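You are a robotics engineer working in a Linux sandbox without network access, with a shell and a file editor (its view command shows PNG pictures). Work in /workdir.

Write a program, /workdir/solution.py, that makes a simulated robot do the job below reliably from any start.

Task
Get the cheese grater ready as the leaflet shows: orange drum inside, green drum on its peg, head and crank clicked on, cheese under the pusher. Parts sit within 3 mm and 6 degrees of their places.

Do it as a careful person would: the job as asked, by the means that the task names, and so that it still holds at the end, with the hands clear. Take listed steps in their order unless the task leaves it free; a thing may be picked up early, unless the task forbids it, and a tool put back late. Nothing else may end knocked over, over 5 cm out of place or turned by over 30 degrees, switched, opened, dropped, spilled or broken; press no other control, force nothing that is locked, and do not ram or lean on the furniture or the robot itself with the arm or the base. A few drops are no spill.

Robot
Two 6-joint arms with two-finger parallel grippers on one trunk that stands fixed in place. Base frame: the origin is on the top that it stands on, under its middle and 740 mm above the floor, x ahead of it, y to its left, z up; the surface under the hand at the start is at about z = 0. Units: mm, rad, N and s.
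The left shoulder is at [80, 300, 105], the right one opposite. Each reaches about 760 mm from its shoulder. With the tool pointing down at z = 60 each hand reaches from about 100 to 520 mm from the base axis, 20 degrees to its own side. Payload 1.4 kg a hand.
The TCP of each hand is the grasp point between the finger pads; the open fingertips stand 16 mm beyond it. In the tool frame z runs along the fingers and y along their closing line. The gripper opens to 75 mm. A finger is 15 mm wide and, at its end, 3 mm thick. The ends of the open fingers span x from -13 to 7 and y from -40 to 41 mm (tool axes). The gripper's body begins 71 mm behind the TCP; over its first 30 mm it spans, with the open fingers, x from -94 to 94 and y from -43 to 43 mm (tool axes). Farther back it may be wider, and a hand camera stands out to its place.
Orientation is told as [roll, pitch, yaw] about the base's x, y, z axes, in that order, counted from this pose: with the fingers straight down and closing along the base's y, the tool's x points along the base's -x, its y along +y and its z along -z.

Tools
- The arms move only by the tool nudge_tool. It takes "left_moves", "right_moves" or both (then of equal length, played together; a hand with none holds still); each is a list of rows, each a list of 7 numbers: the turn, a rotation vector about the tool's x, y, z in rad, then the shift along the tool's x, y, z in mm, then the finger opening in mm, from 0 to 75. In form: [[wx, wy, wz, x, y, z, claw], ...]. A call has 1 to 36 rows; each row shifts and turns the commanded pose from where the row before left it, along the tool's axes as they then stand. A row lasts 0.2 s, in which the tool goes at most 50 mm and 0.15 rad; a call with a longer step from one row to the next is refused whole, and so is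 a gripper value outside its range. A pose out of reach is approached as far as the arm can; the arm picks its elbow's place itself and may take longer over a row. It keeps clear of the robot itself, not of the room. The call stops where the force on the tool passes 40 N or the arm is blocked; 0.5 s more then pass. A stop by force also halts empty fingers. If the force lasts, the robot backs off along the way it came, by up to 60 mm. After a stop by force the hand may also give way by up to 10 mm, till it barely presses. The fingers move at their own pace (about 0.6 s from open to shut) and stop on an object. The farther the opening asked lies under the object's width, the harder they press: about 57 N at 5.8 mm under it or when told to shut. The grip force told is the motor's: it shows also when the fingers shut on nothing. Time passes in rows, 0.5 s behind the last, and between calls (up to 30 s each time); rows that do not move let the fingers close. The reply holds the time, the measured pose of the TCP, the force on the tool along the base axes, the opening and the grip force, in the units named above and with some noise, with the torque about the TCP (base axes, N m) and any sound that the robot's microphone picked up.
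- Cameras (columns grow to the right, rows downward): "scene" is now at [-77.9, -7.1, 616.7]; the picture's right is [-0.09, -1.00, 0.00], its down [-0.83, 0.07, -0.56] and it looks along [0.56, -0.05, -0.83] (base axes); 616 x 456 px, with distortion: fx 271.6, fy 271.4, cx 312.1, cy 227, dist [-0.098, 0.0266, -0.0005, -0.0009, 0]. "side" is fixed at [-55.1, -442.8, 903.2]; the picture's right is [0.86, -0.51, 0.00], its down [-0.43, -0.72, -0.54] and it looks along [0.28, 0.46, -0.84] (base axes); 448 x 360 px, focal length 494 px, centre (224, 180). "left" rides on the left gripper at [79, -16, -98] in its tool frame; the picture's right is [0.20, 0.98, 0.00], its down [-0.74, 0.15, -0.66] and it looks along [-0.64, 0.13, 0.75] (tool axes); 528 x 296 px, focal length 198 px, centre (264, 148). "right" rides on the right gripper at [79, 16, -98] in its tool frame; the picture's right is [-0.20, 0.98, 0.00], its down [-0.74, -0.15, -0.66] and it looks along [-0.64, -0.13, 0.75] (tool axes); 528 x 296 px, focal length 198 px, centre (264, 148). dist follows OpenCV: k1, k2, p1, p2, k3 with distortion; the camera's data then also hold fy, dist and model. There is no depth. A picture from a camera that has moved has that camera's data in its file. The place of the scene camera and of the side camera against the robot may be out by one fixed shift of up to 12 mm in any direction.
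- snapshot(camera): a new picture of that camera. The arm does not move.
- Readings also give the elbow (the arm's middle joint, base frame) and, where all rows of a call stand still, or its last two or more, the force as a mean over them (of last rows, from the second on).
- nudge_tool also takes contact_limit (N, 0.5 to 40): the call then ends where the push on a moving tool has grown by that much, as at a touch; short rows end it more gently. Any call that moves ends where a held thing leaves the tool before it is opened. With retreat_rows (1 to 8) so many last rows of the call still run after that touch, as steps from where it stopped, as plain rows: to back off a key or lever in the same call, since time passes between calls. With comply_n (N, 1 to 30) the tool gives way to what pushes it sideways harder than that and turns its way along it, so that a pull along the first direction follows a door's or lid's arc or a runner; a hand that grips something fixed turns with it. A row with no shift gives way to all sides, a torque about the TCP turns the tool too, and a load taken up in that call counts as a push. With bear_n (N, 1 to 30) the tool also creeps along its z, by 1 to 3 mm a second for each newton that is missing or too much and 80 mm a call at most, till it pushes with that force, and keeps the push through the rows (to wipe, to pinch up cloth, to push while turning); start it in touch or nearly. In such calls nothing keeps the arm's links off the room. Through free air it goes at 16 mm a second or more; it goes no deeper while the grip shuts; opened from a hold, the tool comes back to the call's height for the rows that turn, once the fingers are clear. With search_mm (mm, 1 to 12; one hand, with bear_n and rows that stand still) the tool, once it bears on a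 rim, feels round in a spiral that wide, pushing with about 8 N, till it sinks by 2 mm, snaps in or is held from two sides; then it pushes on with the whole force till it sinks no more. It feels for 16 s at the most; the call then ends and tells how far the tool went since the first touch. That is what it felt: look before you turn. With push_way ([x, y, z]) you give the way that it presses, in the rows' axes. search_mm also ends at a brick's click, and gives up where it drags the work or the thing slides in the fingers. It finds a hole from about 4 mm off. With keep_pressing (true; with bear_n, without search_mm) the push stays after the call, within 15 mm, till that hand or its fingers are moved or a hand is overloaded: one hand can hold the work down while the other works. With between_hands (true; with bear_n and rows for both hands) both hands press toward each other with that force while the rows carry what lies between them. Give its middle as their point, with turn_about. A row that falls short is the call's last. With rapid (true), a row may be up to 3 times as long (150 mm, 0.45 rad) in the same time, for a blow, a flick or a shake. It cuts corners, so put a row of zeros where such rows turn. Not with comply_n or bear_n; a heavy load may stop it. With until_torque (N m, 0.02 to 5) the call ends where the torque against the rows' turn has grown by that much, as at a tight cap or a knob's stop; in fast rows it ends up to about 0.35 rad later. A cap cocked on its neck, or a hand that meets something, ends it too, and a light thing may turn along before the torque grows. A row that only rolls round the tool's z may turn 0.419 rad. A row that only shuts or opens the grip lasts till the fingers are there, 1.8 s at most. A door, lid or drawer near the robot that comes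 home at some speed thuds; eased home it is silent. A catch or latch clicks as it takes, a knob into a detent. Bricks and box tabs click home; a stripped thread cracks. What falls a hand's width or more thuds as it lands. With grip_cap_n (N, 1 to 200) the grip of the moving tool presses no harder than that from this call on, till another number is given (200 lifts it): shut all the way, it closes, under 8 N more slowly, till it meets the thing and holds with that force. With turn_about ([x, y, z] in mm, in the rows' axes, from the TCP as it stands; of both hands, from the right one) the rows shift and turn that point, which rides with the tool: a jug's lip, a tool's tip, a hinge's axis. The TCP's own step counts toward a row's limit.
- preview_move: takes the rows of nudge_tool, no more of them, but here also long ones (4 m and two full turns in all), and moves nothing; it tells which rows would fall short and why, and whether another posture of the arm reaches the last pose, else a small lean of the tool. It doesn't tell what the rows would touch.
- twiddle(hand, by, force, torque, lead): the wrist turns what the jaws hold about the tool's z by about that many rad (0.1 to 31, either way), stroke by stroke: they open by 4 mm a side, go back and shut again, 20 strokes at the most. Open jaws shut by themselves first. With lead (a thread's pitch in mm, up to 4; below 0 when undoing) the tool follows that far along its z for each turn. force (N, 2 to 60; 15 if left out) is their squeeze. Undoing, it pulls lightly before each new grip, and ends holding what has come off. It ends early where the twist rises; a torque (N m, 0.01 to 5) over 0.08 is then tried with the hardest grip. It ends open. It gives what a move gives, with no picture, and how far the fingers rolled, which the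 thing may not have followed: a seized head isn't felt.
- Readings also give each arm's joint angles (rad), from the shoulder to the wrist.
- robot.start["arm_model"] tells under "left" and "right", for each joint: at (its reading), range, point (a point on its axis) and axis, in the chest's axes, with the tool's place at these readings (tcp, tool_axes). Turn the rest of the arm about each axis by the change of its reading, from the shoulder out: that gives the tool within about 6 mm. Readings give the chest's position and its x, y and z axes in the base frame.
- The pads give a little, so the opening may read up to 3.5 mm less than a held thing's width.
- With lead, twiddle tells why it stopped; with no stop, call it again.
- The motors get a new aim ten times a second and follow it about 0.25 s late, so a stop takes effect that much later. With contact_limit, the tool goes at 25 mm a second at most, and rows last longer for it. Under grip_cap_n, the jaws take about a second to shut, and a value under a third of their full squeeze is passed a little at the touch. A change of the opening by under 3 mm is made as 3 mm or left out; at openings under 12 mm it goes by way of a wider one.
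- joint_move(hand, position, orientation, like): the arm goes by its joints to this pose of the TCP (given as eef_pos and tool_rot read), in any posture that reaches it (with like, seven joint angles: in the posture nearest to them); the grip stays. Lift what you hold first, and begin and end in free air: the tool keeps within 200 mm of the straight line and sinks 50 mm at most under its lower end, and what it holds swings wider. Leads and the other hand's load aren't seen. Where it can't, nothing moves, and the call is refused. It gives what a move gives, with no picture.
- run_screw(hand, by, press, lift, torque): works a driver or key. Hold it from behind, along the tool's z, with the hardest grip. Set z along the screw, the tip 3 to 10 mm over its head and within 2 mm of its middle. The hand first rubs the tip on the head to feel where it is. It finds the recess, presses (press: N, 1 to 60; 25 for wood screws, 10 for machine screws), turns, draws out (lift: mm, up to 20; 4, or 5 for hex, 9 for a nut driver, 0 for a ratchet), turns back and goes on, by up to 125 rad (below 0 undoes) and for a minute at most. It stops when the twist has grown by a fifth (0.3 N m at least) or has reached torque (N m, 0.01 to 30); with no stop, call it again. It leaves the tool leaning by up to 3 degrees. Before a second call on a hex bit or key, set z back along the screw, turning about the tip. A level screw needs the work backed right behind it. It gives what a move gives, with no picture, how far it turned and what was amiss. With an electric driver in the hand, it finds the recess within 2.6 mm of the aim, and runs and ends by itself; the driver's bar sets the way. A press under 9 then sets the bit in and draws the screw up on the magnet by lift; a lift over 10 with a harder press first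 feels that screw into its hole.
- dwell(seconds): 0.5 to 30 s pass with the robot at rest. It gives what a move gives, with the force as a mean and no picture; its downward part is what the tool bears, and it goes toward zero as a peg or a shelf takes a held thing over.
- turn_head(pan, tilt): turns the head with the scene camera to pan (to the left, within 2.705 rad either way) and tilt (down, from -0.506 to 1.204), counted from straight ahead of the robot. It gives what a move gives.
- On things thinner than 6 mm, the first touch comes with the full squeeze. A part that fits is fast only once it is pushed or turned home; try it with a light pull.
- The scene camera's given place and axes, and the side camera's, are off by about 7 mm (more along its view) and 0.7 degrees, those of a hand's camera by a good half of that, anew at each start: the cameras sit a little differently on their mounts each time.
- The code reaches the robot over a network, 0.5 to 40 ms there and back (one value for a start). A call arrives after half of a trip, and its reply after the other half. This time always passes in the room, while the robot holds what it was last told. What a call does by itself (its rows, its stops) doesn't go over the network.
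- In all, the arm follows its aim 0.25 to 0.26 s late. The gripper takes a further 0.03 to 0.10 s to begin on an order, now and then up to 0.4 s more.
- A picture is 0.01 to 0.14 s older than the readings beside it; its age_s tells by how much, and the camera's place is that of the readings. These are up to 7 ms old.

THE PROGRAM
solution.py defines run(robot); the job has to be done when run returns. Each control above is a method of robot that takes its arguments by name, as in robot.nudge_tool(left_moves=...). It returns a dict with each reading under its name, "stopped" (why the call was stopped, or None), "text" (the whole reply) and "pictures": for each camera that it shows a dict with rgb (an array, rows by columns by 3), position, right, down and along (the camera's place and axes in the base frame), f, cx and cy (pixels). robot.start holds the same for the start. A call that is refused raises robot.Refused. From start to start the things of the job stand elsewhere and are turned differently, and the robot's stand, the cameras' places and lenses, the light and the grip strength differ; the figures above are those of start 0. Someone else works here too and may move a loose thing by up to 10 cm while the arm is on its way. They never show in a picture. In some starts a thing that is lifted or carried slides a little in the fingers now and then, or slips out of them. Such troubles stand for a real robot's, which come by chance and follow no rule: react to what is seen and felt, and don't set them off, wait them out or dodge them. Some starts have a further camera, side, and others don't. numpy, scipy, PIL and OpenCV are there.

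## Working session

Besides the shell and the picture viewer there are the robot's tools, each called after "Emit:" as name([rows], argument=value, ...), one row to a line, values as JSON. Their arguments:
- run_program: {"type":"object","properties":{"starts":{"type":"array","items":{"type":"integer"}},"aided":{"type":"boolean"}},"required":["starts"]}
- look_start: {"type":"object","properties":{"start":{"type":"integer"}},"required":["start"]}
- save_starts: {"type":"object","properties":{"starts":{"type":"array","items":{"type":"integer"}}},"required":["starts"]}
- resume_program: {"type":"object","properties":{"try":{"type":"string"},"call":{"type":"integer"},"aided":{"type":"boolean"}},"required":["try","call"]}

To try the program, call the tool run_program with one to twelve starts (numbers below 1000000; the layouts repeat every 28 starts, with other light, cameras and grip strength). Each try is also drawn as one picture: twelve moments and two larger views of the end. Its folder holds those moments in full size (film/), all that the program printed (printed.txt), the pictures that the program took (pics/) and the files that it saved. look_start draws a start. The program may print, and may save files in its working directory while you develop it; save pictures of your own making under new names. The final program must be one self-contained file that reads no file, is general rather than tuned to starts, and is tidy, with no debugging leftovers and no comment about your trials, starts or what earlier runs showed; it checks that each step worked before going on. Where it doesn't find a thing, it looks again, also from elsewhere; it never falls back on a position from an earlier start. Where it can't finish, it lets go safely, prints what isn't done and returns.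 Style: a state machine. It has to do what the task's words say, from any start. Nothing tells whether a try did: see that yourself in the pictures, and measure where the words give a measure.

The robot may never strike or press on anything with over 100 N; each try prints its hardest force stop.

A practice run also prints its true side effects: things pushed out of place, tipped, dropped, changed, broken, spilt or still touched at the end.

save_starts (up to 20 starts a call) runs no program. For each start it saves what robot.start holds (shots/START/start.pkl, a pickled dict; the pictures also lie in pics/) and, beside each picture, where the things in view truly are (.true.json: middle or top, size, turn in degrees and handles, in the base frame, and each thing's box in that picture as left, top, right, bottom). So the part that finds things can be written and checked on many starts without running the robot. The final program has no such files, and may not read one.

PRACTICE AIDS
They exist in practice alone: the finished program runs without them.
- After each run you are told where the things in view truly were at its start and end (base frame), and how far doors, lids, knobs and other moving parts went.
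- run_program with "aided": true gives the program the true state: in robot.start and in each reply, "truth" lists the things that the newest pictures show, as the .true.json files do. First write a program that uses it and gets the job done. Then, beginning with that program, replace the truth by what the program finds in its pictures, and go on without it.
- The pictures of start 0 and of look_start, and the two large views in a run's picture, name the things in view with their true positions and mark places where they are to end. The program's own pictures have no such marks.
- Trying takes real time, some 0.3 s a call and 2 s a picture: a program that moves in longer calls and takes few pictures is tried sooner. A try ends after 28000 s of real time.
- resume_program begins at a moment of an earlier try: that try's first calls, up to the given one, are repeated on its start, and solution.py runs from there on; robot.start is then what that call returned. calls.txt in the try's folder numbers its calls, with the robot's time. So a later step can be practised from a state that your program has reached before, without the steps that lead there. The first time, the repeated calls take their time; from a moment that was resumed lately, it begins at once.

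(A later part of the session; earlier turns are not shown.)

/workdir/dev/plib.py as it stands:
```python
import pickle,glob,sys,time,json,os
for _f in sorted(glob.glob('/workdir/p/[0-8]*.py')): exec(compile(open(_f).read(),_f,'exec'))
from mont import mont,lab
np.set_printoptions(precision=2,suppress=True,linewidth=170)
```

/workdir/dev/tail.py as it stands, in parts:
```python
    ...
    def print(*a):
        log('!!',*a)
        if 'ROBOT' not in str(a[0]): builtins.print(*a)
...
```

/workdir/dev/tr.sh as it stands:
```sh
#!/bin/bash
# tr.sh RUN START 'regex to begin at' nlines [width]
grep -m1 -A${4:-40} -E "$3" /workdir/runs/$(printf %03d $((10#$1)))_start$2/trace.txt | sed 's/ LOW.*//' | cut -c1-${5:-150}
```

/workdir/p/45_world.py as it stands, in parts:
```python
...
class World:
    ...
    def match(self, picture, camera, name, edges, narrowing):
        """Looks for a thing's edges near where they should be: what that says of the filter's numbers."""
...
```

```bash
cd /workdir/dev; grep -n "TAKE\|!!" ../runs/026_start22/trace.txt | cut -c1-200; bash tr.sh 26 22 'orange drum left seated=True' 110 | grep -v "\] head" | cut -c1-130 | head -70
```

```text
15:TAKE [33] t=75 cpu=33 stand right seated=False cost 1.4 w51 at(40.1 -35.3 78.0) z(0.0 0.0 -1.0)->(0.0 0.0 -1.0) (202.3 34.4 10.7)->(310.0 26.0 12.0)
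31:TAKE [58] t=136 cpu=36 cup left seated=True cost 0.0 w4 at(42.1 -1.6 50.7) z(0.3 0.1 -1.0)->(0.3 -0.1 -1.0) (394.9 271.0 12.6)->(289.1 82.9 31.0)
57:TAKE [96] t=179 cpu=42 green drum right seated=True cost 0.0 w54 at(-2.1 0.0 60.6) z(0.3 0.2 -0.9)->(0.2 0.3 -0.9) (438.6 -86.7 12.2)->(356.7 -19.9 31.1)
82:TAKE [132] t=222 cpu=48 head left seated=True cost 1.7 w45 at(5.7 0.0 121.3) z(0.1 0.8 -0.6)->(-0.2 -0.7 -0.6) (459.9 407.4 12.2)->(271.5 3.4 98.6)
127:!!   [188] ROBOT None ['heard: snap']
136:TAKE [197] t=332 cpu=57 orange drum left seated=True cost 4.8 w58 at(-7.3 0.0 -0.4) z(-0.0 0.4 -0.9)->(0.3 -0.5 -0.8) (162.1 457.9 30.3)->(285.1 61.1 158.1)
201:TAKE [275] t=470 cpu=69 orange drum left seated=True cost 1.4 w58 at(-6.3 0.0 -1.9) z(0.1 -0.6 -0.8)->(0.1 -0.5 -0.8) (274.7 51.9 160.2)->(271.2 44.0 168.3)
363:!! fit: the orange drum does not go home
377:TAKE [496] t=849 cpu=100 orange drum left seated=True cost 1.7 w58 at(7.3 0.0 -0.4) z(0.9 -0.4 -0.3)->(0.9 -0.4 -0.3) (269.2 113.9 184.2)->(266.5 56.9 164.4)
424:!! fit: the orange drum does not go home
438:TAKE [604] t=1016 cpu=119 orange drum left seated=False cost 7.9 w54 at(3.9 0.0 80.6) z(0.7 0.4 -0.6)->(0.4 -0.7 -0.6) (243.2 642.1 31.1)->(380.2 277.6 41.4)
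452:TAKE [624] t=1049 cpu=124 orange drum left seated=False cost 5.4 w54 at(5.2 0.0 58.0) z(0.3 -0.4 -0.9)->(-0.0 0.5 -0.9) (384.1 277.0 41.9)->(275.0 405.5 41.4)
467:TAKE [646] t=1081 cpu=127 orange drum left seated=True cost 4.6 w58 at(7.3 0.0 -0.4) z(0.2 -0.4 -0.9)->(0.8 -0.5 -0.4) (276.1 403.9 42.3)->(264.3 68.6 165.0)
503:TAKE [698] t=1150 cpu=136 crank right seated=False cost 9.0 w26 at(0.0 0.0 20.5) z(0.0 -0.0 -1.0)->(0.0 0.0 -1.0) (288.0 -120.8 12.5)->(274.2 -222.3 12.0)
517:TAKE [719] t=1183 cpu=138 crank right seated=True cost 2.9 w26 at(-1.6 -0.9 20.3) z(-0.0 0.2 -1.0)->(0.3 0.9 -0.2) (274.1 -222.0 13.5)->(242.4 -39.4 158.2)
569:!!   [778] ROBOT None ['heard: snap']
583:TAKE [794] t=1300 cpu=147 cheese right seated=True cost 2.1 w36 at(-7.7 0.0 37.4) z(0.7 -0.2 -0.6)->(0.1 0.8 -0.6) (438.6 -257.1 12.9)->(254.2 -0.6 183.1)
610:TAKE [833] t=1350 cpu=153 pusher left seated=False cost 5.2 w52 at(0.0 0.7 61.9) z(0.2 0.1 -1.0)->(0.0 0.2 -1.0) (180.4 267.7 13.8)->(380.0 480.0 -0.3)
624:TAKE [854] t=1381 cpu=155 pusher left seated=True cost 1.0 w46 at(-3.5 0.0 60.0) z(0.9 0.0 -0.5)->(-0.2 -0.8 -0.5) (379.6 479.9 1.7)->(254.6 -1.1 219.0)
651:!! The grater is ready.
TAKE [197] t=332 cpu=57 orange drum left seated=True cost 4.8 w58 at(-7.3 0.0 -0.4) z(-0.0 0.4 -0.9)->(0.3 -0.5 -0.8) (162.1 457.9
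  [200] orange drum 0.74/216 err(-6.7 6.2 0.6) dyaw 0.0 tilt 91.6/91
  [202] orange drum 0.57/305 err(-6.7 6.1 0.6) dyaw 0.0 tilt 91.6/91
  [204] orange drum 0.57/304 err(-6.6 6.1 0.6) dyaw 0.0 tilt 91.5/91
  [205] claw left 0 -> 56.0 force 50.3
  [207] orange drum 0.51/283 err(-6.5 5.3 1.2) dyaw 0.0 tilt 91.2/91
FIT [207] t=352 cpu=58
  [212] orange drum 0.68/373 aside(1.1 -0.3 1.5) out 120.8 ang 0.3 TRUE(29.3 118.5 1.3) err(-2.8 4.5 1.4) dyaw 0.0 tilt 90.3/91
    line up
  [215] orange drum 0.68/355 aside(-0.4 0.1 -1.1) out 87.7 ang 0.3 TRUE(21.3 86.5 -0.7) err(-3.5 4.7 0.6) dyaw 0.0 tilt 90.2/90
  [218] orange drum 0.69/339 aside(1.0 -0.2 0.5) out 74.7 ang 0.1 TRUE(19.3 73.5 0.3) err(-3.3 4.7 0.9) dyaw 0.0 tilt 89.8/90
  [221] orange drum 0.65/342 aside(2.4 -0.6 -1.5) out 73.0 ang 1.8 TRUE(18.4 72.5 -0.7) err(-2.0 3.7 0.5) dyaw 0.0 tilt 90.8/90
  [225] orange drum 0.68/343 aside(1.5 -0.4 -0.1) out 69.6 ang 0.7 TRUE(18.4 68.5 -0.7) err(-2.6 4.3 1.0) dyaw 0.0 tilt 89.2/89
  [228] orange drum 0.72/305 aside(1.3 -0.3 0.5) out 55.6 ang 0.6 TRUE(14.4 55.5 -0.7) err(-2.1 3.7 1.7) dyaw 0.0 tilt 89.3/89
  [231] orange drum 0.72/293 aside(0.9 -0.2 0.5) out 41.5 ang 0.7 TRUE(11.4 41.5 -0.7) err(-2.7 4.0 1.9) dyaw 0.0 tilt 89.3/90
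  [234] orange drum 0.70/285 aside(1.2 -0.3 0.8) out 27.1 ang 0.5 TRUE(7.4 27.5 0.3) err(-2.1 3.9 1.4) dyaw 0.0 tilt 89.4/90
  [237] orange drum 0.70/278 aside(0.9 -0.2 0.9) out 14.0 ang 0.3 TRUE(4.4 14.5 0.3) err(-2.6 4.3 1.7) dyaw 0.0 tilt 89.7/90
  [240] orange drum 0.71/270 aside(1.1 -0.3 1.0) out 5.8 ang 0.7 TRUE(1.4 7.5 1.3) err(-1.9 4.1 1.1) dyaw 0.0 tilt 90.3/91
  [244] orange drum 0.70/267 aside(0.7 -0.3 2.4) out 5.1 ang 1.6 TRUE(2.4 6.5 1.3) err(-3.3 4.1 1.8) dyaw 0.0 tilt 90.1/91
    push 2.5
      ft left [1.2, 6.5, -2.0] [-0.36, 0.03, -0.14] want (0.6 2.4 -0.8)
      ft left [1.2, 1.7, -0.3] [-0.1, 0.13, -0.07] want (0.6 2.4 -0.8)
  [248] orange drum 0.68/269 aside(0.3 -0.2 2.1) out 5.6 ang 1.0 TRUE(1.3 7.5 1.3) err(-2.2 3.8 1.8) dyaw 0.0 tilt 91.7/92
    push 4.0
      ft left [0.7, 7.3, -3.1] [-0.19, 0.03, -0.05] want (0.9 3.9 -0.7)
      ft left [2.3, 4.4, 0.9] [-0.22, 0.17, -0.08] want (0.9 3.9 -0.7)
  [252] orange drum 0.72/266 aside(-0.1 -0.1 2.2) out 4.0 ang 0.8 TRUE(1.3 5.5 1.3) err(-2.6 5.0 2.0) dyaw 0.0 tilt 92.3/93
    push 4.0
      ft left [0.4, 7.5, -2.6] [-0.2, 0.08, -0.1] want (0.9 3.9 -0.7)
      ft left [1.3, 5.0, -0.1] [-0.24, 0.09, -0.03] want (0.9 3.9 -0.7)
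  [256] orange drum 0.75/254 aside(-1.0 -0.0 2.9) out 3.9 ang 1.6 TRUE(0.3 4.5 0.3) err(-2.7 6.1 2.7) dyaw 0.0 tilt 92.7/94
    push 4.0
      ft left [0.8, 7.4, -3.7] [-0.24, 0.02, -0.18] want (0.8 3.9 -0.6)
      ft left [1.2, 3.5, -1.8] [-0.2, 0.07, -0.04] want (0.8 3.9 -0.6)
  [260] orange drum 0.74/253 aside(-1.3 0.0 2.7) out 3.6 ang 1.5 TRUE(0.3 4.5 0.3) err(-2.7 6.4 2.3) dyaw 0.0 tilt 93.8/95
    push 4.0
      ft left [1.4, 6.9, -2.5] [-0.2, 0.04, -0.11] want (0.8 3.9 -0.5)
      ft left [0.3, 4.2, 0.9] [-0.2, 0.08, -0.07] want (0.8 3.9 -0.5)
  [264] orange drum 0.76/252 aside(-1.5 -0.1 3.3) out 2.3 ang 1.9 TRUE(1.3 2.5 1.3) err(-2.7 7.6 1.8) dyaw 0.0 tilt 94.7/96
    push 4.0
      ft left [-0.3, 6.5, -3.8] [-0.2, 0.02, -0.15] want (0.7 3.9 -0.5)
      ft left [0.9, 4.5, -1.6] [-0.2, 0.09, -0.04] want (0.7 3.9 -0.5)
  [268] orange drum 0.73/240 aside(-1.4 -0.1 2.5) out 1.7 ang 1.4 TRUE(1.2 2.5 0.3) err(-3.2 7.1 2.3) dyaw 0.0 tilt 95.7/97
RELEASE [269] t=464 cpu=68
  [271] claw left 62 -> 62.0 force 1.1
  [272] claw left 75 -> 75.0 force 0.1
  [275] orange drum 0.72/215 aside(1.9 -0.2 -0.4) out 7.7 ang 5.4 TRUE(0.2 0.5 -0.7) err(-2.5 5.1 1.7) dyaw 0.0 tilt 91.4/92
CHOOSE [275] t=470 cpu=68
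TAKE [275] t=470 cpu=69 orange drum left seated=True cost 1.4 w58 at(-6.3 0.0 -1.9) z(0.1 -0.6 -0.8)->(0.1 -0.5 -0.8) (274.7 51.9 
  [278] orange drum 0.83/192 aside(1.7 -0.2 -0.1) out 7.6 ang 5.5 TRUE(0.2 0.5 -0.7) err(-2.7 4.9 1.9) dyaw 0.0 tilt 91.2/92
  [280] orange drum 0.71/287 aside(1.5 -0.2 -0.4) out 7.6 ang 5.5 TRUE(0.2 0.5 -0.7) err(-3.0 4.8 1.7) dyaw 0.0 tilt 91.3/92
  [281] claw left 0 -> 57.0 force 50.0
  [283] orange drum 0.74/278 aside(0.2 0.0 -0.5) out 120.3 ang 4.9 TRUE(16.2 111.5 13.3) err(-3.1 4.5 1.2) dyaw 0.0 tilt 92.1/92
FIT [283] t=485 cpu=70
  [287] orange drum 0.72/378 aside(0.5 0.0 -0.5) out 117.6 ang 2.3 TRUE(17.2 110.5 14.3) err(-2.8 5.0 1.5) dyaw 0.0 tilt 97.1/97
    line up
  [290] orange drum 0.73/351 aside(-0.9 0.1 0.3) out 87.2 ang 0.9 TRUE(11.2 81.5 12.3) err(-2.3 4.6 0.9) dyaw 0.0 tilt 99.0/98
  [293] orange drum 0.74/332 aside(-0.6 0.6 -2.9) out 74.3 ang 0.2 TRUE(10.2 69.5 7.3) err(-2.7 4.6 1.2) dyaw 0.0 tilt 100.2/100
  [296] orange drum 0.75/332 aside(-0.8 0.7 -3.2) out 62.7 ang 0.8 TRUE(8.2 57.5 5.3) err(-2.3 5.5 1.4) dyaw 0.0 tilt 101.0/101
  [299] orange drum 0.69/318 aside(-0.2 1.0 -4.5) out 58.3 ang 0.5 TRUE(7.2 57.5 5.3) err(-2.4 4.7 -0.4) dyaw 0.0 tilt 101.9/101
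  [303] orange drum 0.64/316 aside(0.4 1.3 -6.2) out 58.4 ang 1.0 TRUE(7.2 56.5 5.3) err(-2.2 6.0 -1.4) dyaw 0.0 tilt 103.2/101
    line up
  [307] orange drum 0.67/359 aside(1.5 0.0 -0.6) out 88.0 ang 0.3 TRUE(12.2 84.5 15.3) err(-2.3 5.8 0.2) dyaw 0.0 tilt 102.7/101
  [310] orange drum 0.68/354 aside(0.6 -0.0 -0.1) out 83.8 ang 2.8 TRUE(11.2 83.5 16.3) err(-2.5 5.9 0.8) dyaw 0.0 tilt 102.4/101
  [313] orange drum 0.68/337 aside(-0.9 1.3 -3.5) out 69.1 ang 2.6 TRUE(9.2 74.5 10.3) err(-2.2 6.1 0.7) dyaw 0.0 tilt 105.8/105
  [316] orange drum 0.68/330 aside(-0.2 1.4 -4.0) out 58.1 ang 0.4 TRUE(8.2 63.5 8.3) err(-1.7 6.4 0.6) dyaw 0.0 tilt 108.3/107
  [319] orange drum 0.62/328 aside(0.1 1.5 -4.5) out 57.2 ang 1.2 TRUE(8.2 63.5 8.3) err(-2.1 5.6 0.3) dyaw 0.0 tilt 109.2/108
    push 2.5
      ft left [-1.3, 2.2, 2.2] [-0.04, 0.05, 0.07] want (0.2 2.4 -0.1)
      ft left [1.1, 4.2, 0.0] [-0.06, 0.03, -0.03] want (0.2 2.4 -0.1)
```

```bash
cd /workdir/dev; sed -n 160,262p ../runs/026_start22/trace.txt | grep -E "\] head|LOW|^[A-Z]" | cut -c1-175; RAW=1.2 python3 rlib.py 26 22 268:head 287:head 316:head
```

```text
  [237] head 0.88/317 aside(-0.6 0.5 0.0) out -0.0 ang 1.2 TRUE(0.8 0.1 0.1) err(-2.4 5.3 1.2) dyaw 0.1 tilt 0.2/0
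  [240] head 0.83/312 aside(-0.6 0.5 0.0) out 0.0 ang 1.1 TRUE(0.8 -0.9 0.1) err(-2.7 6.1 1.3) dyaw 0.1 tilt 0.1/1
  [244] head 0.85/321 aside(-0.8 2.0 0.0) out 0.0 ang 1.8 TRUE(0.8 -0.9 0.1) err(-2.8 5.5 1.4) dyaw 0.4 tilt 1.8/1
  [248] head 0.87/319 aside(-0.3 0.9 0.0) out 1.0 ang 2.6 TRUE(-0.2 -2.9 1.1) err(-2.5 5.4 1.4) dyaw -0.2 tilt 2.7/3
  [252] head 0.84/294 aside(-0.2 1.1 0.0) out 1.0 ang 2.9 TRUE(-1.2 -2.9 1.1) err(-2.1 6.0 1.4) dyaw 0.0 tilt 3.1/3
  [256] head 0.85/317 aside(-0.6 -0.6 -0.0) out 1.4 ang 3.9 TRUE(-1.2 -4.9 1.1) err(-2.9 6.0 0.7) dyaw 0.9 tilt 4.3/4
  [260] head 0.85/319 aside(-1.0 -3.0 -0.0) out 2.1 ang 4.9 TRUE(-1.6 -7.2 0.1) err(-2.6 6.5 0.4) dyaw 0.8 tilt 5.4/5
  [264] orange drum 0.76/252 aside(-1.5 -0.1 3.3) out 2.3 ang 1.9 TRUE(1.3 2.5 1.3) err(-2.7 7.6 1.8) dyaw 0.0 tilt 94.7/96 LOW cup:0.31/207
  [264] head 0.78/318 aside(-2.2 -5.1 -0.1) out 2.3 ang 6.5 TRUE(-3.5 -6.7 -0.9) err(-1.4 6.7 0.6) dyaw 0.3 tilt 6.6/6
  [268] orange drum 0.73/240 aside(-1.4 -0.1 2.5) out 1.7 ang 1.4 TRUE(1.2 2.5 0.3) err(-3.2 7.1 2.3) dyaw 0.0 tilt 95.7/97 LOW stand:0.35/203 green drum:0.28/246 cup:0.26/204
  [268] head 0.80/310 aside(-4.5 -9.6 -0.2) out 3.4 ang 7.4 TRUE(-3.0 -9.0 -0.9) err(-1.8 6.7 0.6) dyaw 0.6 tilt 7.0/7
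RELEASE [269] t=464 cpu=68
  [275] orange drum 0.72/215 aside(1.9 -0.2 -0.4) out 7.7 ang 5.4 TRUE(0.2 0.5 -0.7) err(-2.5 5.1 1.7) dyaw 0.0 tilt 91.4/92 LOW stand:0.35/176 head:0.35/421 cup:0.36/177
CHOOSE [275] t=470 cpu=68
TAKE [275] t=470 cpu=69 orange drum left seated=True cost 1.4 w58 at(-6.3 0.0 -1.9) z(0.1 -0.6 -0.8)->(0.1 -0.5 -0.8) (274.7 51.9 160.2)->(271.2 44.0 168.3)
  [278] orange drum 0.83/192 aside(1.7 -0.2 -0.1) out 7.6 ang 5.5 TRUE(0.2 0.5 -0.7) err(-2.7 4.9 1.9) dyaw 0.0 tilt 91.2/92 LOW stand:0.32/76 head:0.25/147 cup:0.25/61
  [280] orange drum 0.71/287 aside(1.5 -0.2 -0.4) out 7.6 ang 5.5 TRUE(0.2 0.5 -0.7) err(-3.0 4.8 1.7) dyaw 0.0 tilt 91.3/92 LOW stand:0.20/104 head:0.38/126 cup:0.14/95
  [283] orange drum 0.74/278 aside(0.2 0.0 -0.5) out 120.3 ang 4.9 TRUE(16.2 111.5 13.3) err(-3.1 4.5 1.2) dyaw 0.0 tilt 92.1/92 LOW stand:0.33/50 head:0.22/50 cup:0.14/142
FIT [283] t=485 cpu=70
  [287] orange drum 0.72/378 aside(0.5 0.0 -0.5) out 117.6 ang 2.3 TRUE(17.2 110.5 14.3) err(-2.8 5.0 1.5) dyaw 0.0 tilt 97.1/97 LOW cup:0.15/187
  [287] head 0.63/275 aside(-1.6 -4.4 -0.1) out -1.8 ang 10.3 TRUE(0.0 -2.0 1.1) err(-1.5 -1.6 -1.5) dyaw 1.6 tilt 9.4/2
  [290] orange drum 0.73/351 aside(-0.9 0.1 0.3) out 87.2 ang 0.9 TRUE(11.2 81.5 12.3) err(-2.3 4.6 0.9) dyaw 0.0 tilt 99.0/98 LOW cup:0.22/205
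  [290] head 0.63/274 aside(-1.3 -3.3 -0.0) out -1.9 ang 10.9 TRUE(0.0 -2.0 1.1) err(-1.3 -1.3 -1.6) dyaw 1.7 tilt 9.9/2
  [293] orange drum 0.74/332 aside(-0.6 0.6 -2.9) out 74.3 ang 0.2 TRUE(10.2 69.5 7.3) err(-2.7 4.6 1.2) dyaw 0.0 tilt 100.2/100 LOW cup:0.23/214
  [293] head 0.62/298 aside(-0.9 -2.8 -0.0) out -2.0 ang 11.2 TRUE(0.0 -2.0 1.1) err(-1.2 -1.0 -1.6) dyaw 1.9 tilt 10.1/2
  [296] orange drum 0.75/332 aside(-0.8 0.7 -3.2) out 62.7 ang 0.8 TRUE(8.2 57.5 5.3) err(-2.3 5.5 1.4) dyaw 0.0 tilt 101.0/101 LOW cup:0.25/228
  [296] head 0.66/301 aside(-0.7 -2.4 -0.0) out -2.0 ang 11.4 TRUE(0.0 -2.0 1.1) err(-1.1 -0.9 -1.6) dyaw 1.9 tilt 10.2/2
  [299] orange drum 0.69/318 aside(-0.2 1.0 -4.5) out 58.3 ang 0.5 TRUE(7.2 57.5 5.3) err(-2.4 4.7 -0.4) dyaw 0.0 tilt 101.9/101 LOW cup:0.21/226
  [299] head 0.71/301 aside(0.4 3.3 0.0) out -3.2 ang 13.9 TRUE(1.0 -2.0 1.1) err(-1.1 2.1 -2.8) dyaw 3.1 tilt 12.4/2
  [303] orange drum 0.64/316 aside(0.4 1.3 -6.2) out 58.4 ang 1.0 TRUE(7.2 56.5 5.3) err(-2.2 6.0 -1.4) dyaw 0.0 tilt 103.2/101 LOW cup:0.25/216
  [303] head 0.67/310 aside(0.6 3.3 0.0) out -3.2 ang 14.1 TRUE(1.0 -2.0 1.1) err(-1.0 2.1 -2.8) dyaw 3.3 tilt 12.3/2
  [307] orange drum 0.67/359 aside(1.5 0.0 -0.6) out 88.0 ang 0.3 TRUE(12.2 84.5 15.3) err(-2.3 5.8 0.2) dyaw 0.0 tilt 102.7/101 LOW cup:0.20/200
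  [307] head 0.66/292 aside(0.7 3.7 0.0) out -3.3 ang 14.2 TRUE(0.0 -2.0 1.1) err(-0.1 2.3 -2.8) dyaw 3.4 tilt 12.4/2
  [310] orange drum 0.68/354 aside(0.6 -0.0 -0.1) out 83.8 ang 2.8 TRUE(11.2 83.5 16.3) err(-2.5 5.9 0.8) dyaw 0.0 tilt 102.4/101 LOW cup:0.20/201
  [310] head 0.72/285 aside(1.1 10.4 -0.0) out -3.3 ang 16.6 TRUE(0.0 -2.0 1.1) err(-0.2 5.7 -3.2) dyaw 3.1 tilt 15.2/2
  [313] orange drum 0.68/337 aside(-0.9 1.3 -3.5) out 69.1 ang 2.6 TRUE(9.2 74.5 10.3) err(-2.2 6.1 0.7) dyaw 0.0 tilt 105.8/105 LOW cup:0.24/204
  [313] head 0.67/297 aside(2.7 18.5 -0.1) out -5.4 ang 19.4 TRUE(0.0 -2.0 1.1) err(0.7 10.0 -6.0) dyaw 2.7 tilt 18.3/2
  [316] orange drum 0.68/330 aside(-0.2 1.4 -4.0) out 58.1 ang 0.4 TRUE(8.2 63.5 8.3) err(-1.7 6.4 0.6) dyaw 0.0 tilt 108.3/107 LOW cup:0.28/205
  [316] head 0.65/306 aside(2.7 18.9 -0.1) out -4.9 ang 19.6 TRUE(0.0 -2.0 1.1) err(0.6 10.1 -5.6) dyaw 2.9 tilt 18.4/2
  [319] orange drum 0.62/328 aside(0.1 1.5 -4.5) out 57.2 ang 1.2 TRUE(8.2 63.5 8.3) err(-2.1 5.6 0.3) dyaw 0.0 tilt 109.2/108 LOW cup:0.23/212
  [319] head 0.68/310 aside(2.9 18.9 -0.1) out -4.8 ang 19.7 TRUE(0.0 -2.0 1.1) err(0.5 10.1 -5.5) dyaw 3.0 tilt 18.5/2
  [323] orange drum 0.64/321 aside(0.3 1.6 -5.0) out 57.7 ang 0.3 TRUE(9.2 63.5 8.3) err(-2.5 6.3 -0.1) dyaw 0.0 tilt 108.7/107 LOW cup:0.28/211
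  [323] head 0.67/309 aside(2.8 19.0 -0.1) out -4.7 ang 19.7 TRUE(0.0 -2.0 1.1) err(0.5 10.1 -5.3) dyaw 3.1 tilt 18.5/2
  [327] orange drum 0.65/326 aside(0.1 1.4 -4.1) out 57.1 ang 0.4 TRUE(8.2 63.5 8.3) err(-1.9 6.5 0.3) dyaw 0.0 tilt 108.1/107 LOW cup:0.31/213
  [327] head 0.67/306 aside(2.7 19.1 -0.1) out -4.6 ang 19.7 TRUE(0.0 -3.0 1.1) err(0.4 11.0 -5.3) dyaw 3.2 tilt 18.5/2
  [331] orange drum 0.67/331 aside(0.1 1.2 -3.6) out 56.8 ang 0.4 TRUE(8.2 62.5 8.3) err(-2.1 7.0 0.7) dyaw 0.0 tilt 108.0/107 LOW cup:0.31/210
  [331] head 0.70/312 aside(2.7 19.1 -0.2) out -4.6 ang 19.7 TRUE(0.0 -3.0 1.1) err(0.3 11.0 -5.2) dyaw 3.3 tilt 18.5/2
  [335] orange drum 0.65/329 aside(-0.2 1.1 -3.3) out 56.5 ang 0.8 TRUE(8.2 63.5 8.3) err(-2.6 6.7 0.8) dyaw 0.0 tilt 107.7/107 LOW cup:0.29/210
  [335] head 0.68/313 aside(2.8 19.2 -0.2) out -4.6 ang 19.7 TRUE(0.0 -4.0 1.1) err(0.1 11.9 -5.3) dyaw 3.4 tilt 18.5/2
  [339] orange drum 0.69/374 aside(1.1 0.3 -1.1) out 89.6 ang 0.2 TRUE(12.2 91.5 21.3) err(-3.1 8.1 0.6) dyaw 0.0 tilt 108.7/108 LOW cup:0.38/179
  [339] head 0.69/297 aside(3.0 20.0 -0.1) out -5.1 ang 19.5 TRUE(0.0 -3.0 1.1) err(-0.3 11.1 -5.8) dyaw 3.6 tilt 18.6/2
  [342] head 0.67/289 aside(3.0 20.4 -0.1) out -5.3 ang 19.4 TRUE(0.0 -3.0 1.1) err(-0.7 11.3 -5.9) dyaw 3.7 tilt 18.6/2
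  [345] head 0.70/297 aside(3.0 20.7 -0.1) out -5.4 ang 19.4 TRUE(0.0 -3.0 1.1) err(-1.1 11.6 -6.0) dyaw 3.9 tilt 18.6/2
  [348] head 0.69/308 aside(3.0 20.9 -0.1) out -5.4 ang 19.4 TRUE(0.0 -3.0 1.1) err(-1.4 11.7 -5.9) dyaw 4.0 tilt 18.6/2
  [352] head 0.68/305 aside(3.0 21.0 -0.1) out -5.3 ang 19.4 TRUE(0.0 -3.0 1.1) err(-1.8 12.0 -6.0) dyaw 4.1 tilt 18.6/2
```

View /workdir/dev/v.png

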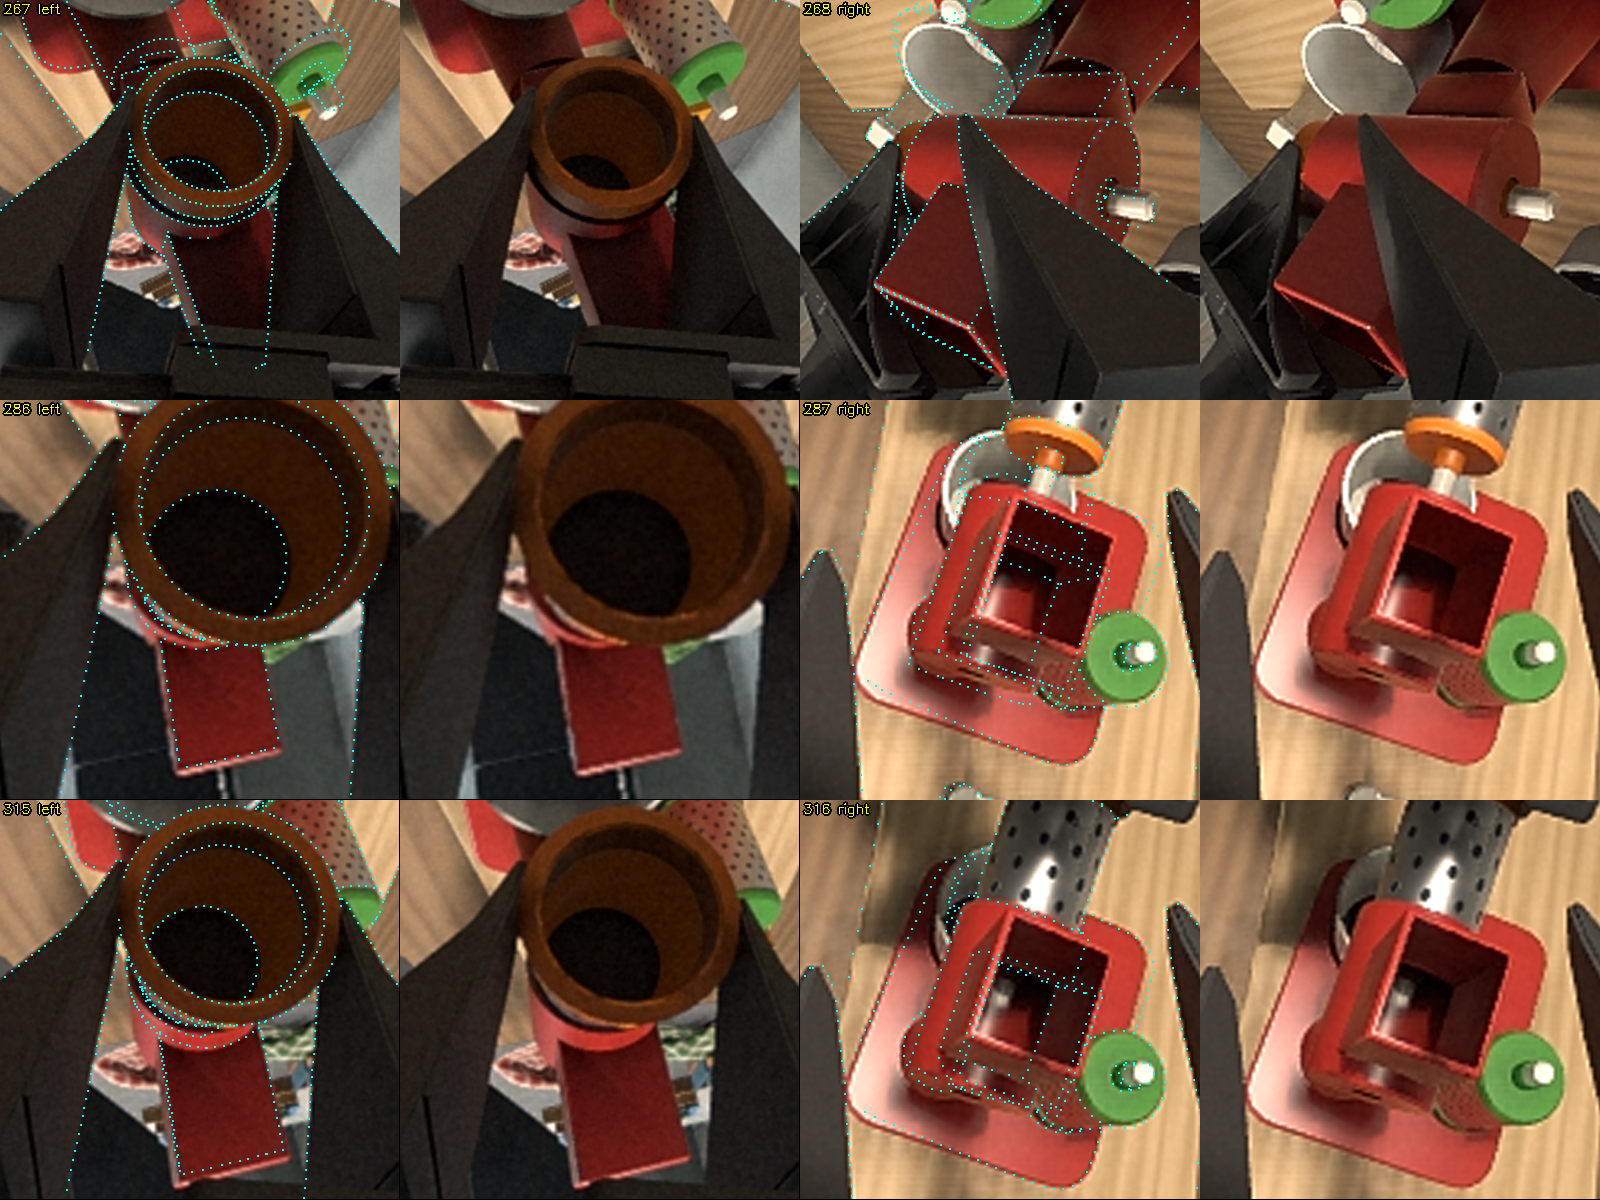

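```bash
cd /workdir/dev; cat feeds.py | head -30; cat > dr.py <<'EOF'
import re,glob,sys
part=sys.argv[2] if len(sys.argv)>2 else 'orange drum'; lim=float(sys.argv[3]) if len(sys.argv)>3 else 16
for d in sorted(glob.glob(f'/workdir/runs/{sys.argv[1]}_start*')):
    s=''; on=False
    for l in open(d+'/trace.txt'):
        if l.startswith('TAKE'): cur=l
        if l.startswith('FIT'): on=part in cur; s+=' |' if on else ''
        if l.startswith(('RELEASE','RECOVER')): on=False
        m=re.match(rf'  \[\d+\] {part} \S+ aside\((.*?)\) out (\S+) ang (\S+)',l)
        if on and m and float(m[2])<lim:
            a=[float(x) for x in m[1].split()]; s+=f' {float(m[2]):.0f}({a[0]:.1f},{a[2] if part in ("orange drum","crank") else a[1]:.1f})'
    print(d[14:].replace('_start','/'),s[:230])
EOF
python3 dr.py '02[356]'
```

```text
import re,glob,sys,numpy as np
from plib import SEATS
S={}
for d in sorted(glob.glob(f'/workdir/runs/{sys.argv[1]}_start*')):
    L=open(d+'/trace.txt').read()
    for m in re.finditer(r'TAKE \[(\d+)\] t=\d+ cpu=\d+ ([a-z ]+?) (left|right) seated=True.*?\n(RELEASE|RECOVER) \[(\d+)\]',L,re.S):
        n=m[2]; parts=m[0].split('line up')[1:]
        for k,p in enumerate(parts):
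            r=[(np.linalg.norm([float(x) for x in a.split()]),float(o)) for a,o in re.findall(n+r' \S+ aside\((.*?)\) out (\S+)',p)]
            ins=[a for a,o in r if o<SEATS[n].depth+2]
            if ins: S.setdefault(n,[]).append(f'{max(ins):.1f}'+('' if k==len(parts)-1 and m[4]=='RELEASE' else f'F({d.split("start")[1]})'))
for n,v in S.items(): print(n,' '.join(sorted(v)))
023/17  | 8(-0.4,0.8) -1(1.0,0.4)
023/2  | 6(0.6,0.0) -0(1.0,-0.3)
023/20  | 14(-0.1,0.0) -0(-0.2,-0.2) | 11(0.7,-0.2) 1(0.7,-0.7)
023/5  | 7(0.3,-0.9) 0(0.1,-0.8)
023/8  | 15(1.9,1.3) 8(1.7,1.5) 1(1.4,1.1) 0(2.1,0.3)
023/9  | 10(1.4,0.2) 4(0.8,-0.2) 4(0.2,-0.3) 4(0.0,0.4) 4(-0.6,1.2) 4(-0.4,1.4) 4(-0.2,1.3) 13(0.4,-0.3) 8(0.8,-0.2) 7(1.1,0.5) 5(0.1,1.1) 4(0.9,0.6) 4(-0.1,1.5) 4(-0.3,1.5) 4(-0.0,1.3) 4(-0.0,1.6) 10(0.8,0.6) 2(1.3,-0.4) 3(1.3,-0.7) 2(
025/1  | 15(1.0,-0.6) 2(0.2,-0.7) -0(1.1,-0.7)
025/10  | 12(0.5,0.0) 0(0.1,-0.1)
025/11  | 14(-0.6,0.0) 5(-0.6,-0.2) 0(-0.7,-0.2)
025/12  | 11(-0.4,0.6) -0(-0.3,-0.4)
025/13  | 11(-0.2,1.8) 7(0.0,2.5) 0(-0.1,0.6)
025/14  | 5(0.1,-0.0) -1(-0.2,-0.0)
025/15  | 13(-0.5,-0.5) -0(-0.6,-0.5)
025/16  | 9(-0.2,0.1) 6(-0.8,0.1) 1(1.6,0.6) 0(0.3,-0.1) | 13(0.8,0.6) 1(0.0,1.0)
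025/18  | 5(0.4,0.6) -0(0.2,0.5)
025/4  | 10(-0.9,-0.3) -1(0.0,-0.6)
025/6  | 9(-2.9,-0.0) 6(-2.4,-0.2) 5(-2.4,-0.4) -0(-2.8,0.3)
025/7  | 15(0.3,1.0) 0(0.4,0.3)
026/1  | 4(-0.0,-0.9) -0(1.1,-0.9)
026/12 
026/16  | 11(-0.4,0.3) 1(-0.5,-0.3)
026/19  | 11(-2.4,3.9) 2(-2.1,3.9) -1(-2.2,2.8)
026/21  | 11(0.1,-0.5) -0(1.0,-0.3)
026/22  | 14(0.9,0.9) 6(1.1,1.0) 5(0.7,2.4) 6(0.3,2.1) 4(-0.1,2.2) 4(-1.0,2.9) 4(-1.3,2.7) 2(-1.5,3.3) 2(-1.4,2.5) | | | 6(-0.2,-0.3) 0(2.0,-0.4)
026/23  | 9(-1.2,2.5) 4(-1.4,2.6) 0(-1.2,3.6) | 13(-1.1,-0.3) 12(-1.1,0.2) 9(-0.8,-0.8) 6(-1.1,0.4) 6(-1.1,-0.3) -1(-1.6,0.9)
026/24  | 7(-0.4,0.4) -1(0.0,-0.1)
026/25  | 12(0.3,2.2) 5(0.3,2.3) 6(-0.3,3.4) 0(-0.5,4.5) | 10(1.4,0.5) -1(1.3,0.1)
026/26  | 6(-1.8,1.2) 4(-2.6,0.9) 4(-1.9,-1.0) 4(-2.4,-0.3) -1(-2.8,0.6)
026/27  | 8(0.2,-0.2) 6(0.5,0.0) 3(0.0,4.8) 1(0.2,4.4) 1(-0.5,5.3) 2(0.6,4.0) 2(0.9,4.4) 2(1.5,4.7) 2(0.7,4.7) | 8(-1.0,2.9) 5(-0.9,3.0) 5(-0.6,1.9) -2(-1.6,2.7)
026/3  | 13(-1.3,2.3) 10(-1.6,2.1) -0(-1.2,2.5)
```

```bash
cd /workdir/dev; bash tr.sh 26 25 'orange drum left seated=True' 42 | sed -E 's/TRUE\([^)]*\)//; s/orange drum/od/' | cut -c1-130; bash tr.sh 26 19 'orange drum left seated=True' 36 | sed -E 's/TRUE\([^)]*\)//; s/orange drum/od/' | cut -c1-130
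```

```text
TAKE [219] t=393 cpu=58 od left seated=True cost 1.3 w58 at(-6.3 0.0 -1.9) z(0.6 0.1 -0.8)->(0.0 -0.6 -0.8) (494.1 291.5 29.7)->(2
  [222] od 0.64/217 err(2.5 1.7 0.3) dyaw 0.0 tilt 91.6/91
  [224] od 0.66/262 err(2.5 1.8 0.2) dyaw 0.0 tilt 91.7/91
  [226] od 0.63/262 err(2.4 1.8 0.1) dyaw 0.0 tilt 91.8/91
  [227] claw left 0 -> 56.1 force 51.3
  [229] od 0.63/236 err(3.7 1.7 0.5) dyaw 0.0 tilt 90.9/91
FIT [229] t=411 cpu=59
  [233] od 0.73/344 aside(4.9 -1.2 -0.4) out 124.4 ang 2.2  err(3.5 0.6 1.0) dyaw 0.0 tilt 92.3/93
  [233] head 0.88/254 aside(-0.1 0.2 0.0) out 0.0 ang 1.0  err(3.1 0.2 0.9) dyaw -0.8 tilt 0.9/1
    line up
  [236] od 0.72/318 aside(-0.9 0.2 1.6) out 88.3 ang 0.2  err(3.7 -0.2 1.6) dyaw 0.0 tilt 90.2/91
  [236] head 0.83/251 aside(-0.2 0.3 0.0) out 0.0 ang 1.0  err(3.1 0.2 0.9) dyaw -0.7 tilt 0.9/1
  [239] od 0.74/316 aside(-0.5 0.1 -3.0) out 86.1 ang 0.4  err(3.6 -0.4 1.2) dyaw 0.0 tilt 90.6/91
  [239] head 0.86/266 aside(-0.2 0.3 0.0) out 0.1 ang 1.0  err(3.1 0.2 0.9) dyaw -0.7 tilt 0.9/1
  [242] od 0.72/317 aside(0.2 -0.1 -1.5) out 84.1 ang 0.2  err(3.5 -0.5 1.7) dyaw 0.0 tilt 90.5/91
  [242] head 0.86/264 aside(-0.3 0.3 0.0) out 0.1 ang 1.1  err(3.0 0.2 0.9) dyaw -0.6 tilt 1.0/1
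  [245] od 0.72/290 aside(-0.3 0.1 0.8) out 72.0 ang 0.3  err(3.2 -0.1 1.7) dyaw 0.0 tilt 90.1/90
  [245] head 0.88/259 aside(-0.2 0.3 0.0) out 0.2 ang 1.1  err(3.1 0.1 0.9) dyaw -0.5 tilt 1.0/1
  [248] od 0.75/280 aside(0.7 -0.2 1.9) out 59.5 ang 0.3  err(3.3 0.4 1.7) dyaw 0.0 tilt 90.1/90
  [248] head 0.88/267 aside(-0.2 0.2 0.0) out 0.2 ang 1.1  err(3.1 0.1 0.9) dyaw -0.5 tilt 1.0/1
  [251] od 0.73/273 aside(0.7 -0.2 2.3) out 47.0 ang 0.2  err(3.1 0.3 2.1) dyaw 0.0 tilt 90.1/91
  [251] head 0.88/275 aside(-0.3 0.2 -0.0) out 0.2 ang 1.2  err(3.0 0.1 0.9) dyaw -0.5 tilt 1.1/1
  [254] od 0.73/268 aside(0.7 -0.2 2.7) out 35.8 ang 0.3  err(3.5 -0.6 2.3) dyaw 0.0 tilt 90.0/91
  [254] head 0.84/284 aside(-0.4 0.2 -0.0) out 0.2 ang 1.2  err(3.0 0.1 0.9) dyaw -0.4 tilt 1.1/1
  [257] od 0.71/262 aside(0.8 -0.2 3.0) out 23.9 ang 0.4  err(2.6 -0.1 3.5) dyaw 0.0 tilt 89.8/91
  [257] head 0.84/292 aside(-0.5 0.2 -0.0) out 0.1 ang 1.3  err(2.8 0.2 0.9) dyaw -0.4 tilt 1.2/1
  [260] od 0.69/262 aside(0.3 -0.1 2.2) out 12.3 ang 0.2  err(2.3 -0.2 2.9) dyaw 0.0 tilt 90.4/92
  [260] head 0.80/292 aside(-0.6 0.2 -0.0) out 0.1 ang 1.3  err(2.7 0.3 0.9) dyaw -0.3 tilt 1.2/1
  [263] od 0.65/259 aside(0.3 -0.1 2.3) out 5.3 ang 0.3  err(2.4 -0.2 3.0) dyaw 0.0 tilt 90.5/93
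  [263] head 0.79/296 aside(-0.7 0.1 -0.0) out 0.1 ang 1.3  err(3.5 1.1 0.9) dyaw -0.2 tilt 1.1/1
  [267] od 0.68/258 aside(-0.3 0.0 3.4) out 5.7 ang 1.3  err(2.7 -0.5 4.0) dyaw 0.0 tilt 90.2/93
  [267] head 0.81/281 aside(-1.1 -0.0 -0.0) out 0.2 ang 1.7  err(2.6 0.4 1.1) dyaw 0.9 tilt 1.3/1
    push 2.5
      ft left [1.9, 1.1, -3.0] [0.0, 0.06, -0.13] want (0.5 2.4 -0.9)
      ft left [1.9, 2.1, -0.7] [0.02, 0.01, -0.1] want (0.5 2.4 -0.9)
  [271] od 0.69/241 aside(-0.5 0.0 4.5) out 0.1 ang 1.3  err(2.0 0.0 4.8) dyaw 0.0 tilt 89.9/93
  [271] head 0.78/296 aside(-1.1 -0.1 -0.0) out 0.3 ang 1.9  err(2.4 0.2 1.2) dyaw 1.1 tilt 1.3/2
RELEASE [272] t=468 cpu=67
  [274] claw left 62 -> 61.6 force 0.1
  [275] claw left 75 -> 74.5 force 0.1
  [278] od 0.79/212 aside(-0.8 0.1 5.1) out 0.9 ang 3.3  err(3.0 -0.3 5.3) dyaw 0.0 tilt 88.0/92
CHOOSE [278] t=473 cpu=67
TAKE [278] t=473 cpu=68 od left seated=True cost 1.6 w58 at(-6.3 0.0 -1.9) z(0.0 -0.7 -0.7)->(-0.1 -0.6 -0.8) (281.8 6.6 159.2)->(
TAKE [324] t=522 cpu=75 od left seated=True cost 3.4 w58 at(-5.7 0.0 -2.7) z(0.5 -0.5 -0.7)->(0.0 -0.7 -0.7) (248.5 -198.9 43.4)->
  [327] od 0.67/233 err(-8.5 1.7 1.0) dyaw 0.0 tilt 91.7/91
  [329] od 0.72/298 err(-8.4 1.8 1.1) dyaw 0.0 tilt 91.9/91
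  [331] od 0.72/304 err(-8.4 1.8 1.2) dyaw 0.0 tilt 91.8/91
  [333] od 0.76/300 err(-8.5 1.8 1.2) dyaw 0.0 tilt 91.8/91
  [334] claw left 0 -> 56.9 force 56.7
  [336] od 0.76/266 err(-8.2 0.3 2.3) dyaw 0.0 tilt 91.0/91
FIT [336] t=544 cpu=77
  [342] od 0.76/363 aside(0.9 -0.2 -0.5) out 121.7 ang 0.2  err(-11.1 0.5 1.9) dyaw 0.0 tilt 90.0/91
  [342] head 0.87/165 aside(-0.6 -0.4 0.0) out -0.7 ang 0.4  err(-9.4 2.6 0.5) dyaw 0.8 tilt 0.1/0
    line up
  [345] od 0.76/367 aside(0.5 -0.1 -0.5) out 91.4 ang 0.5  err(-10.6 1.1 1.9) dyaw 0.0 tilt 90.3/91
  [345] head 0.90/169 aside(-0.5 -0.4 0.0) out -0.8 ang 0.3  err(-9.4 2.6 0.5) dyaw 0.8 tilt 0.1/0
  [348] od 0.77/369 aside(-0.6 0.2 -1.1) out 86.5 ang 0.6  err(-11.2 1.5 1.9) dyaw 0.0 tilt 89.7/91
  [348] head 0.87/173 aside(-0.5 -0.4 0.0) out -0.8 ang 0.2  err(-9.4 2.6 0.4) dyaw 0.7 tilt 0.1/0
  [351] od 0.75/358 aside(-1.4 0.3 -0.5) out 75.1 ang 0.2  err(-11.8 1.6 2.5) dyaw 0.0 tilt 89.9/91
  [351] head 0.88/192 aside(-0.5 -0.4 0.0) out -0.8 ang 0.3  err(-9.3 2.6 0.4) dyaw 0.7 tilt 0.2/0
  [354] od 0.75/350 aside(-0.2 0.0 -2.5) out 73.9 ang 1.7  err(-11.5 0.4 1.1) dyaw 0.0 tilt 91.0/91
  [354] head 0.89/216 aside(-0.4 -0.4 0.0) out -0.9 ang 0.3  err(-9.2 2.6 0.4) dyaw 0.7 tilt 0.3/0
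    push 2.5
      ft left [-0.6, 1.5, -0.3] [0.19, 0.04, 0.05] want (0.6 2.4 -0.9)
      ft left [-1.4, 0.8, -3.4] [0.12, -0.11, 0.04] want (0.6 2.4 -0.9)
  [358] od 0.81/349 aside(-2.8 0.7 2.4) out 63.8 ang 2.0  err(-10.9 1.8 1.6) dyaw 0.0 tilt 88.6/89
  [358] head 0.91/177 aside(-0.4 -0.4 0.0) out -0.9 ang 0.3  err(-9.2 2.7 0.3) dyaw 0.7 tilt 0.3/0
    push 2.5
      ft left [1.3, 1.2, -3.4] [0.09, -0.11, -0.08] want (0.6 2.4 -0.9)
      ft left [2.2, -0.8, -0.3] [0.14, -0.02, 0.04] want (0.6 2.4 -0.9)
  [362] od 0.79/344 aside(-2.6 0.6 3.0) out 54.7 ang 1.3  err(-11.2 2.1 2.4) dyaw 0.0 tilt 89.0/90
  [362] head 0.91/199 aside(-0.4 -0.3 0.0) out -1.0 ang 0.3  err(-9.2 2.8 0.2) dyaw 0.6 tilt 0.3/0
    push 2.5
      ft left [0.4, 1.1, -4.1] [0.18, -0.03, 0.0] want (0.6 2.4 -0.9)
      ft left [2.0, 0.6, -0.2] [0.06, 0.04, 0.06] want (0.6 2.4 -0.9)
  [366] od 0.77/342 aside(-2.7 0.7 3.2) out 45.6 ang 1.1  err(-11.4 2.3 2.8) dyaw 0.0 tilt 89.3/91
  [366] head 0.90/213 aside(-0.4 -0.3 0.0) out -1.0 ang 0.4  err(-9.3 2.9 0.2) dyaw 0.6 tilt 0.3/0
    push 2.5
      ft left [2.7, -0.7, -0.5] [0.14, 0.03, 0.04] want (0.6 2.4 -0.9)
      ft left [1.2, 1.0, -2.0] [0.08, 0.0, 0.03] want (0.6 2.4 -0.9)
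```

```bash
cd /workdir/dev; cat replay.py cmpv.sh; grep -c ready f2.out; grep -v "grater is ready" f2.out | grep -v "^Not"| cut -c1-200 | tail -n +6
```

```text
"""replay.py RUN starts(comma) parts(comma|all): rerun the filter over each seated move from its TAKE; relative error part-host"""
from rlib import *
import re
if os.environ.get('MOD'): exec(open(os.environ['MOD']).read(),vars(sys.modules['plib']))
run=sys.argv[1]; res={}
for s in sys.argv[2].split(','):
    R=Run(run,s); ev=pickle.load(open(R.dir+'/events.pkl','rb'))
    L=open(R.dir+'/trace.txt').read()
    for m in re.finditer(r'TAKE \[(\d+)\] t=\d+ cpu=\d+ ([a-z ]+?) (left|right) seated=True.*?\n(RELEASE|RECOVER) \[(\d+)\]',L,re.S):
        a,n,b=int(m[1]),m[2],int(m[5])
        if m[4]=='RECOVER' or (sys.argv[3]!='all' and n[:3] not in sys.argv[3]): continue
        ks=[k for k,x in enumerate(R.snaps) if a<x[1]<=b and x[0].startswith('before')]
        w,_=R.at(R.snaps[ks[0]][1],'before'); out=[]
        for k0,k in zip([None]+ks,ks):
            if k0 is not None:
                for j,name,args in ev:
                    if k0<j<=k: getattr(w,name)(*(({h:Posture(*v) for h,v in args[0].items()},) if name=='follow' else args))
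            _,P=R.at(R.snaps[k][1],'before'); sc=w.update(P,R.watched)
            h=SEATS[n].host; aside,o=standing_out(w,n)
            if len(R.watched)>1 and norm(aside)<12 and SEATS[n].depth-30<o<SEATS[n].depth+16:
                t=R.truth(R.snaps[k][1]); C=lambda n:apply(w.pose(n),SHAPES[n].mesh.centre)
                out.append(np.r_[C(n)-C(h)-(np.array(t[n]['centre'])-t[h]['centre']),sc[n].share,sc[m[3]].share,(((heading(w.pose(n))-heading(w.pose(h)))/DEG-t[n]['yaw']+t[h]['yaw']+45)%90-45)*(t[n]['tilt']<10 and not SHAPES[n].round)])
        if out: e=np.mean(out,0); res.setdefault(n,[]).append(e); print(s,n,m[3],e,flush=True) if not os.environ.get('Q') else 0
for n,e in res.items(): e=np.array(e); print(f'{n:12s} mean',e.mean(0),'rms',np.sqrt((e[:,[0,1,2,5]]**2).mean(0)))
#!/bin/bash
# cmpv.sh RUN starts parts 'mod1' 'mod2' ...
export OMP_NUM_THREADS=1; cd /workdir/dev; r=$1; s=$2; p=$3; shift 3; k=0
for m in "$@"; do k=$((k+1)); echo "$m" > /tmp/m$k.py; (echo "== $m"; MOD=/tmp/m$k.py python3 replay.py $r $s $p) > /tmp/o$k 2>&1 & [ $((k%2)) = 0 ] && wait; done; wait
for i in $(seq $k); do cat /tmp/o$i; done
97
```

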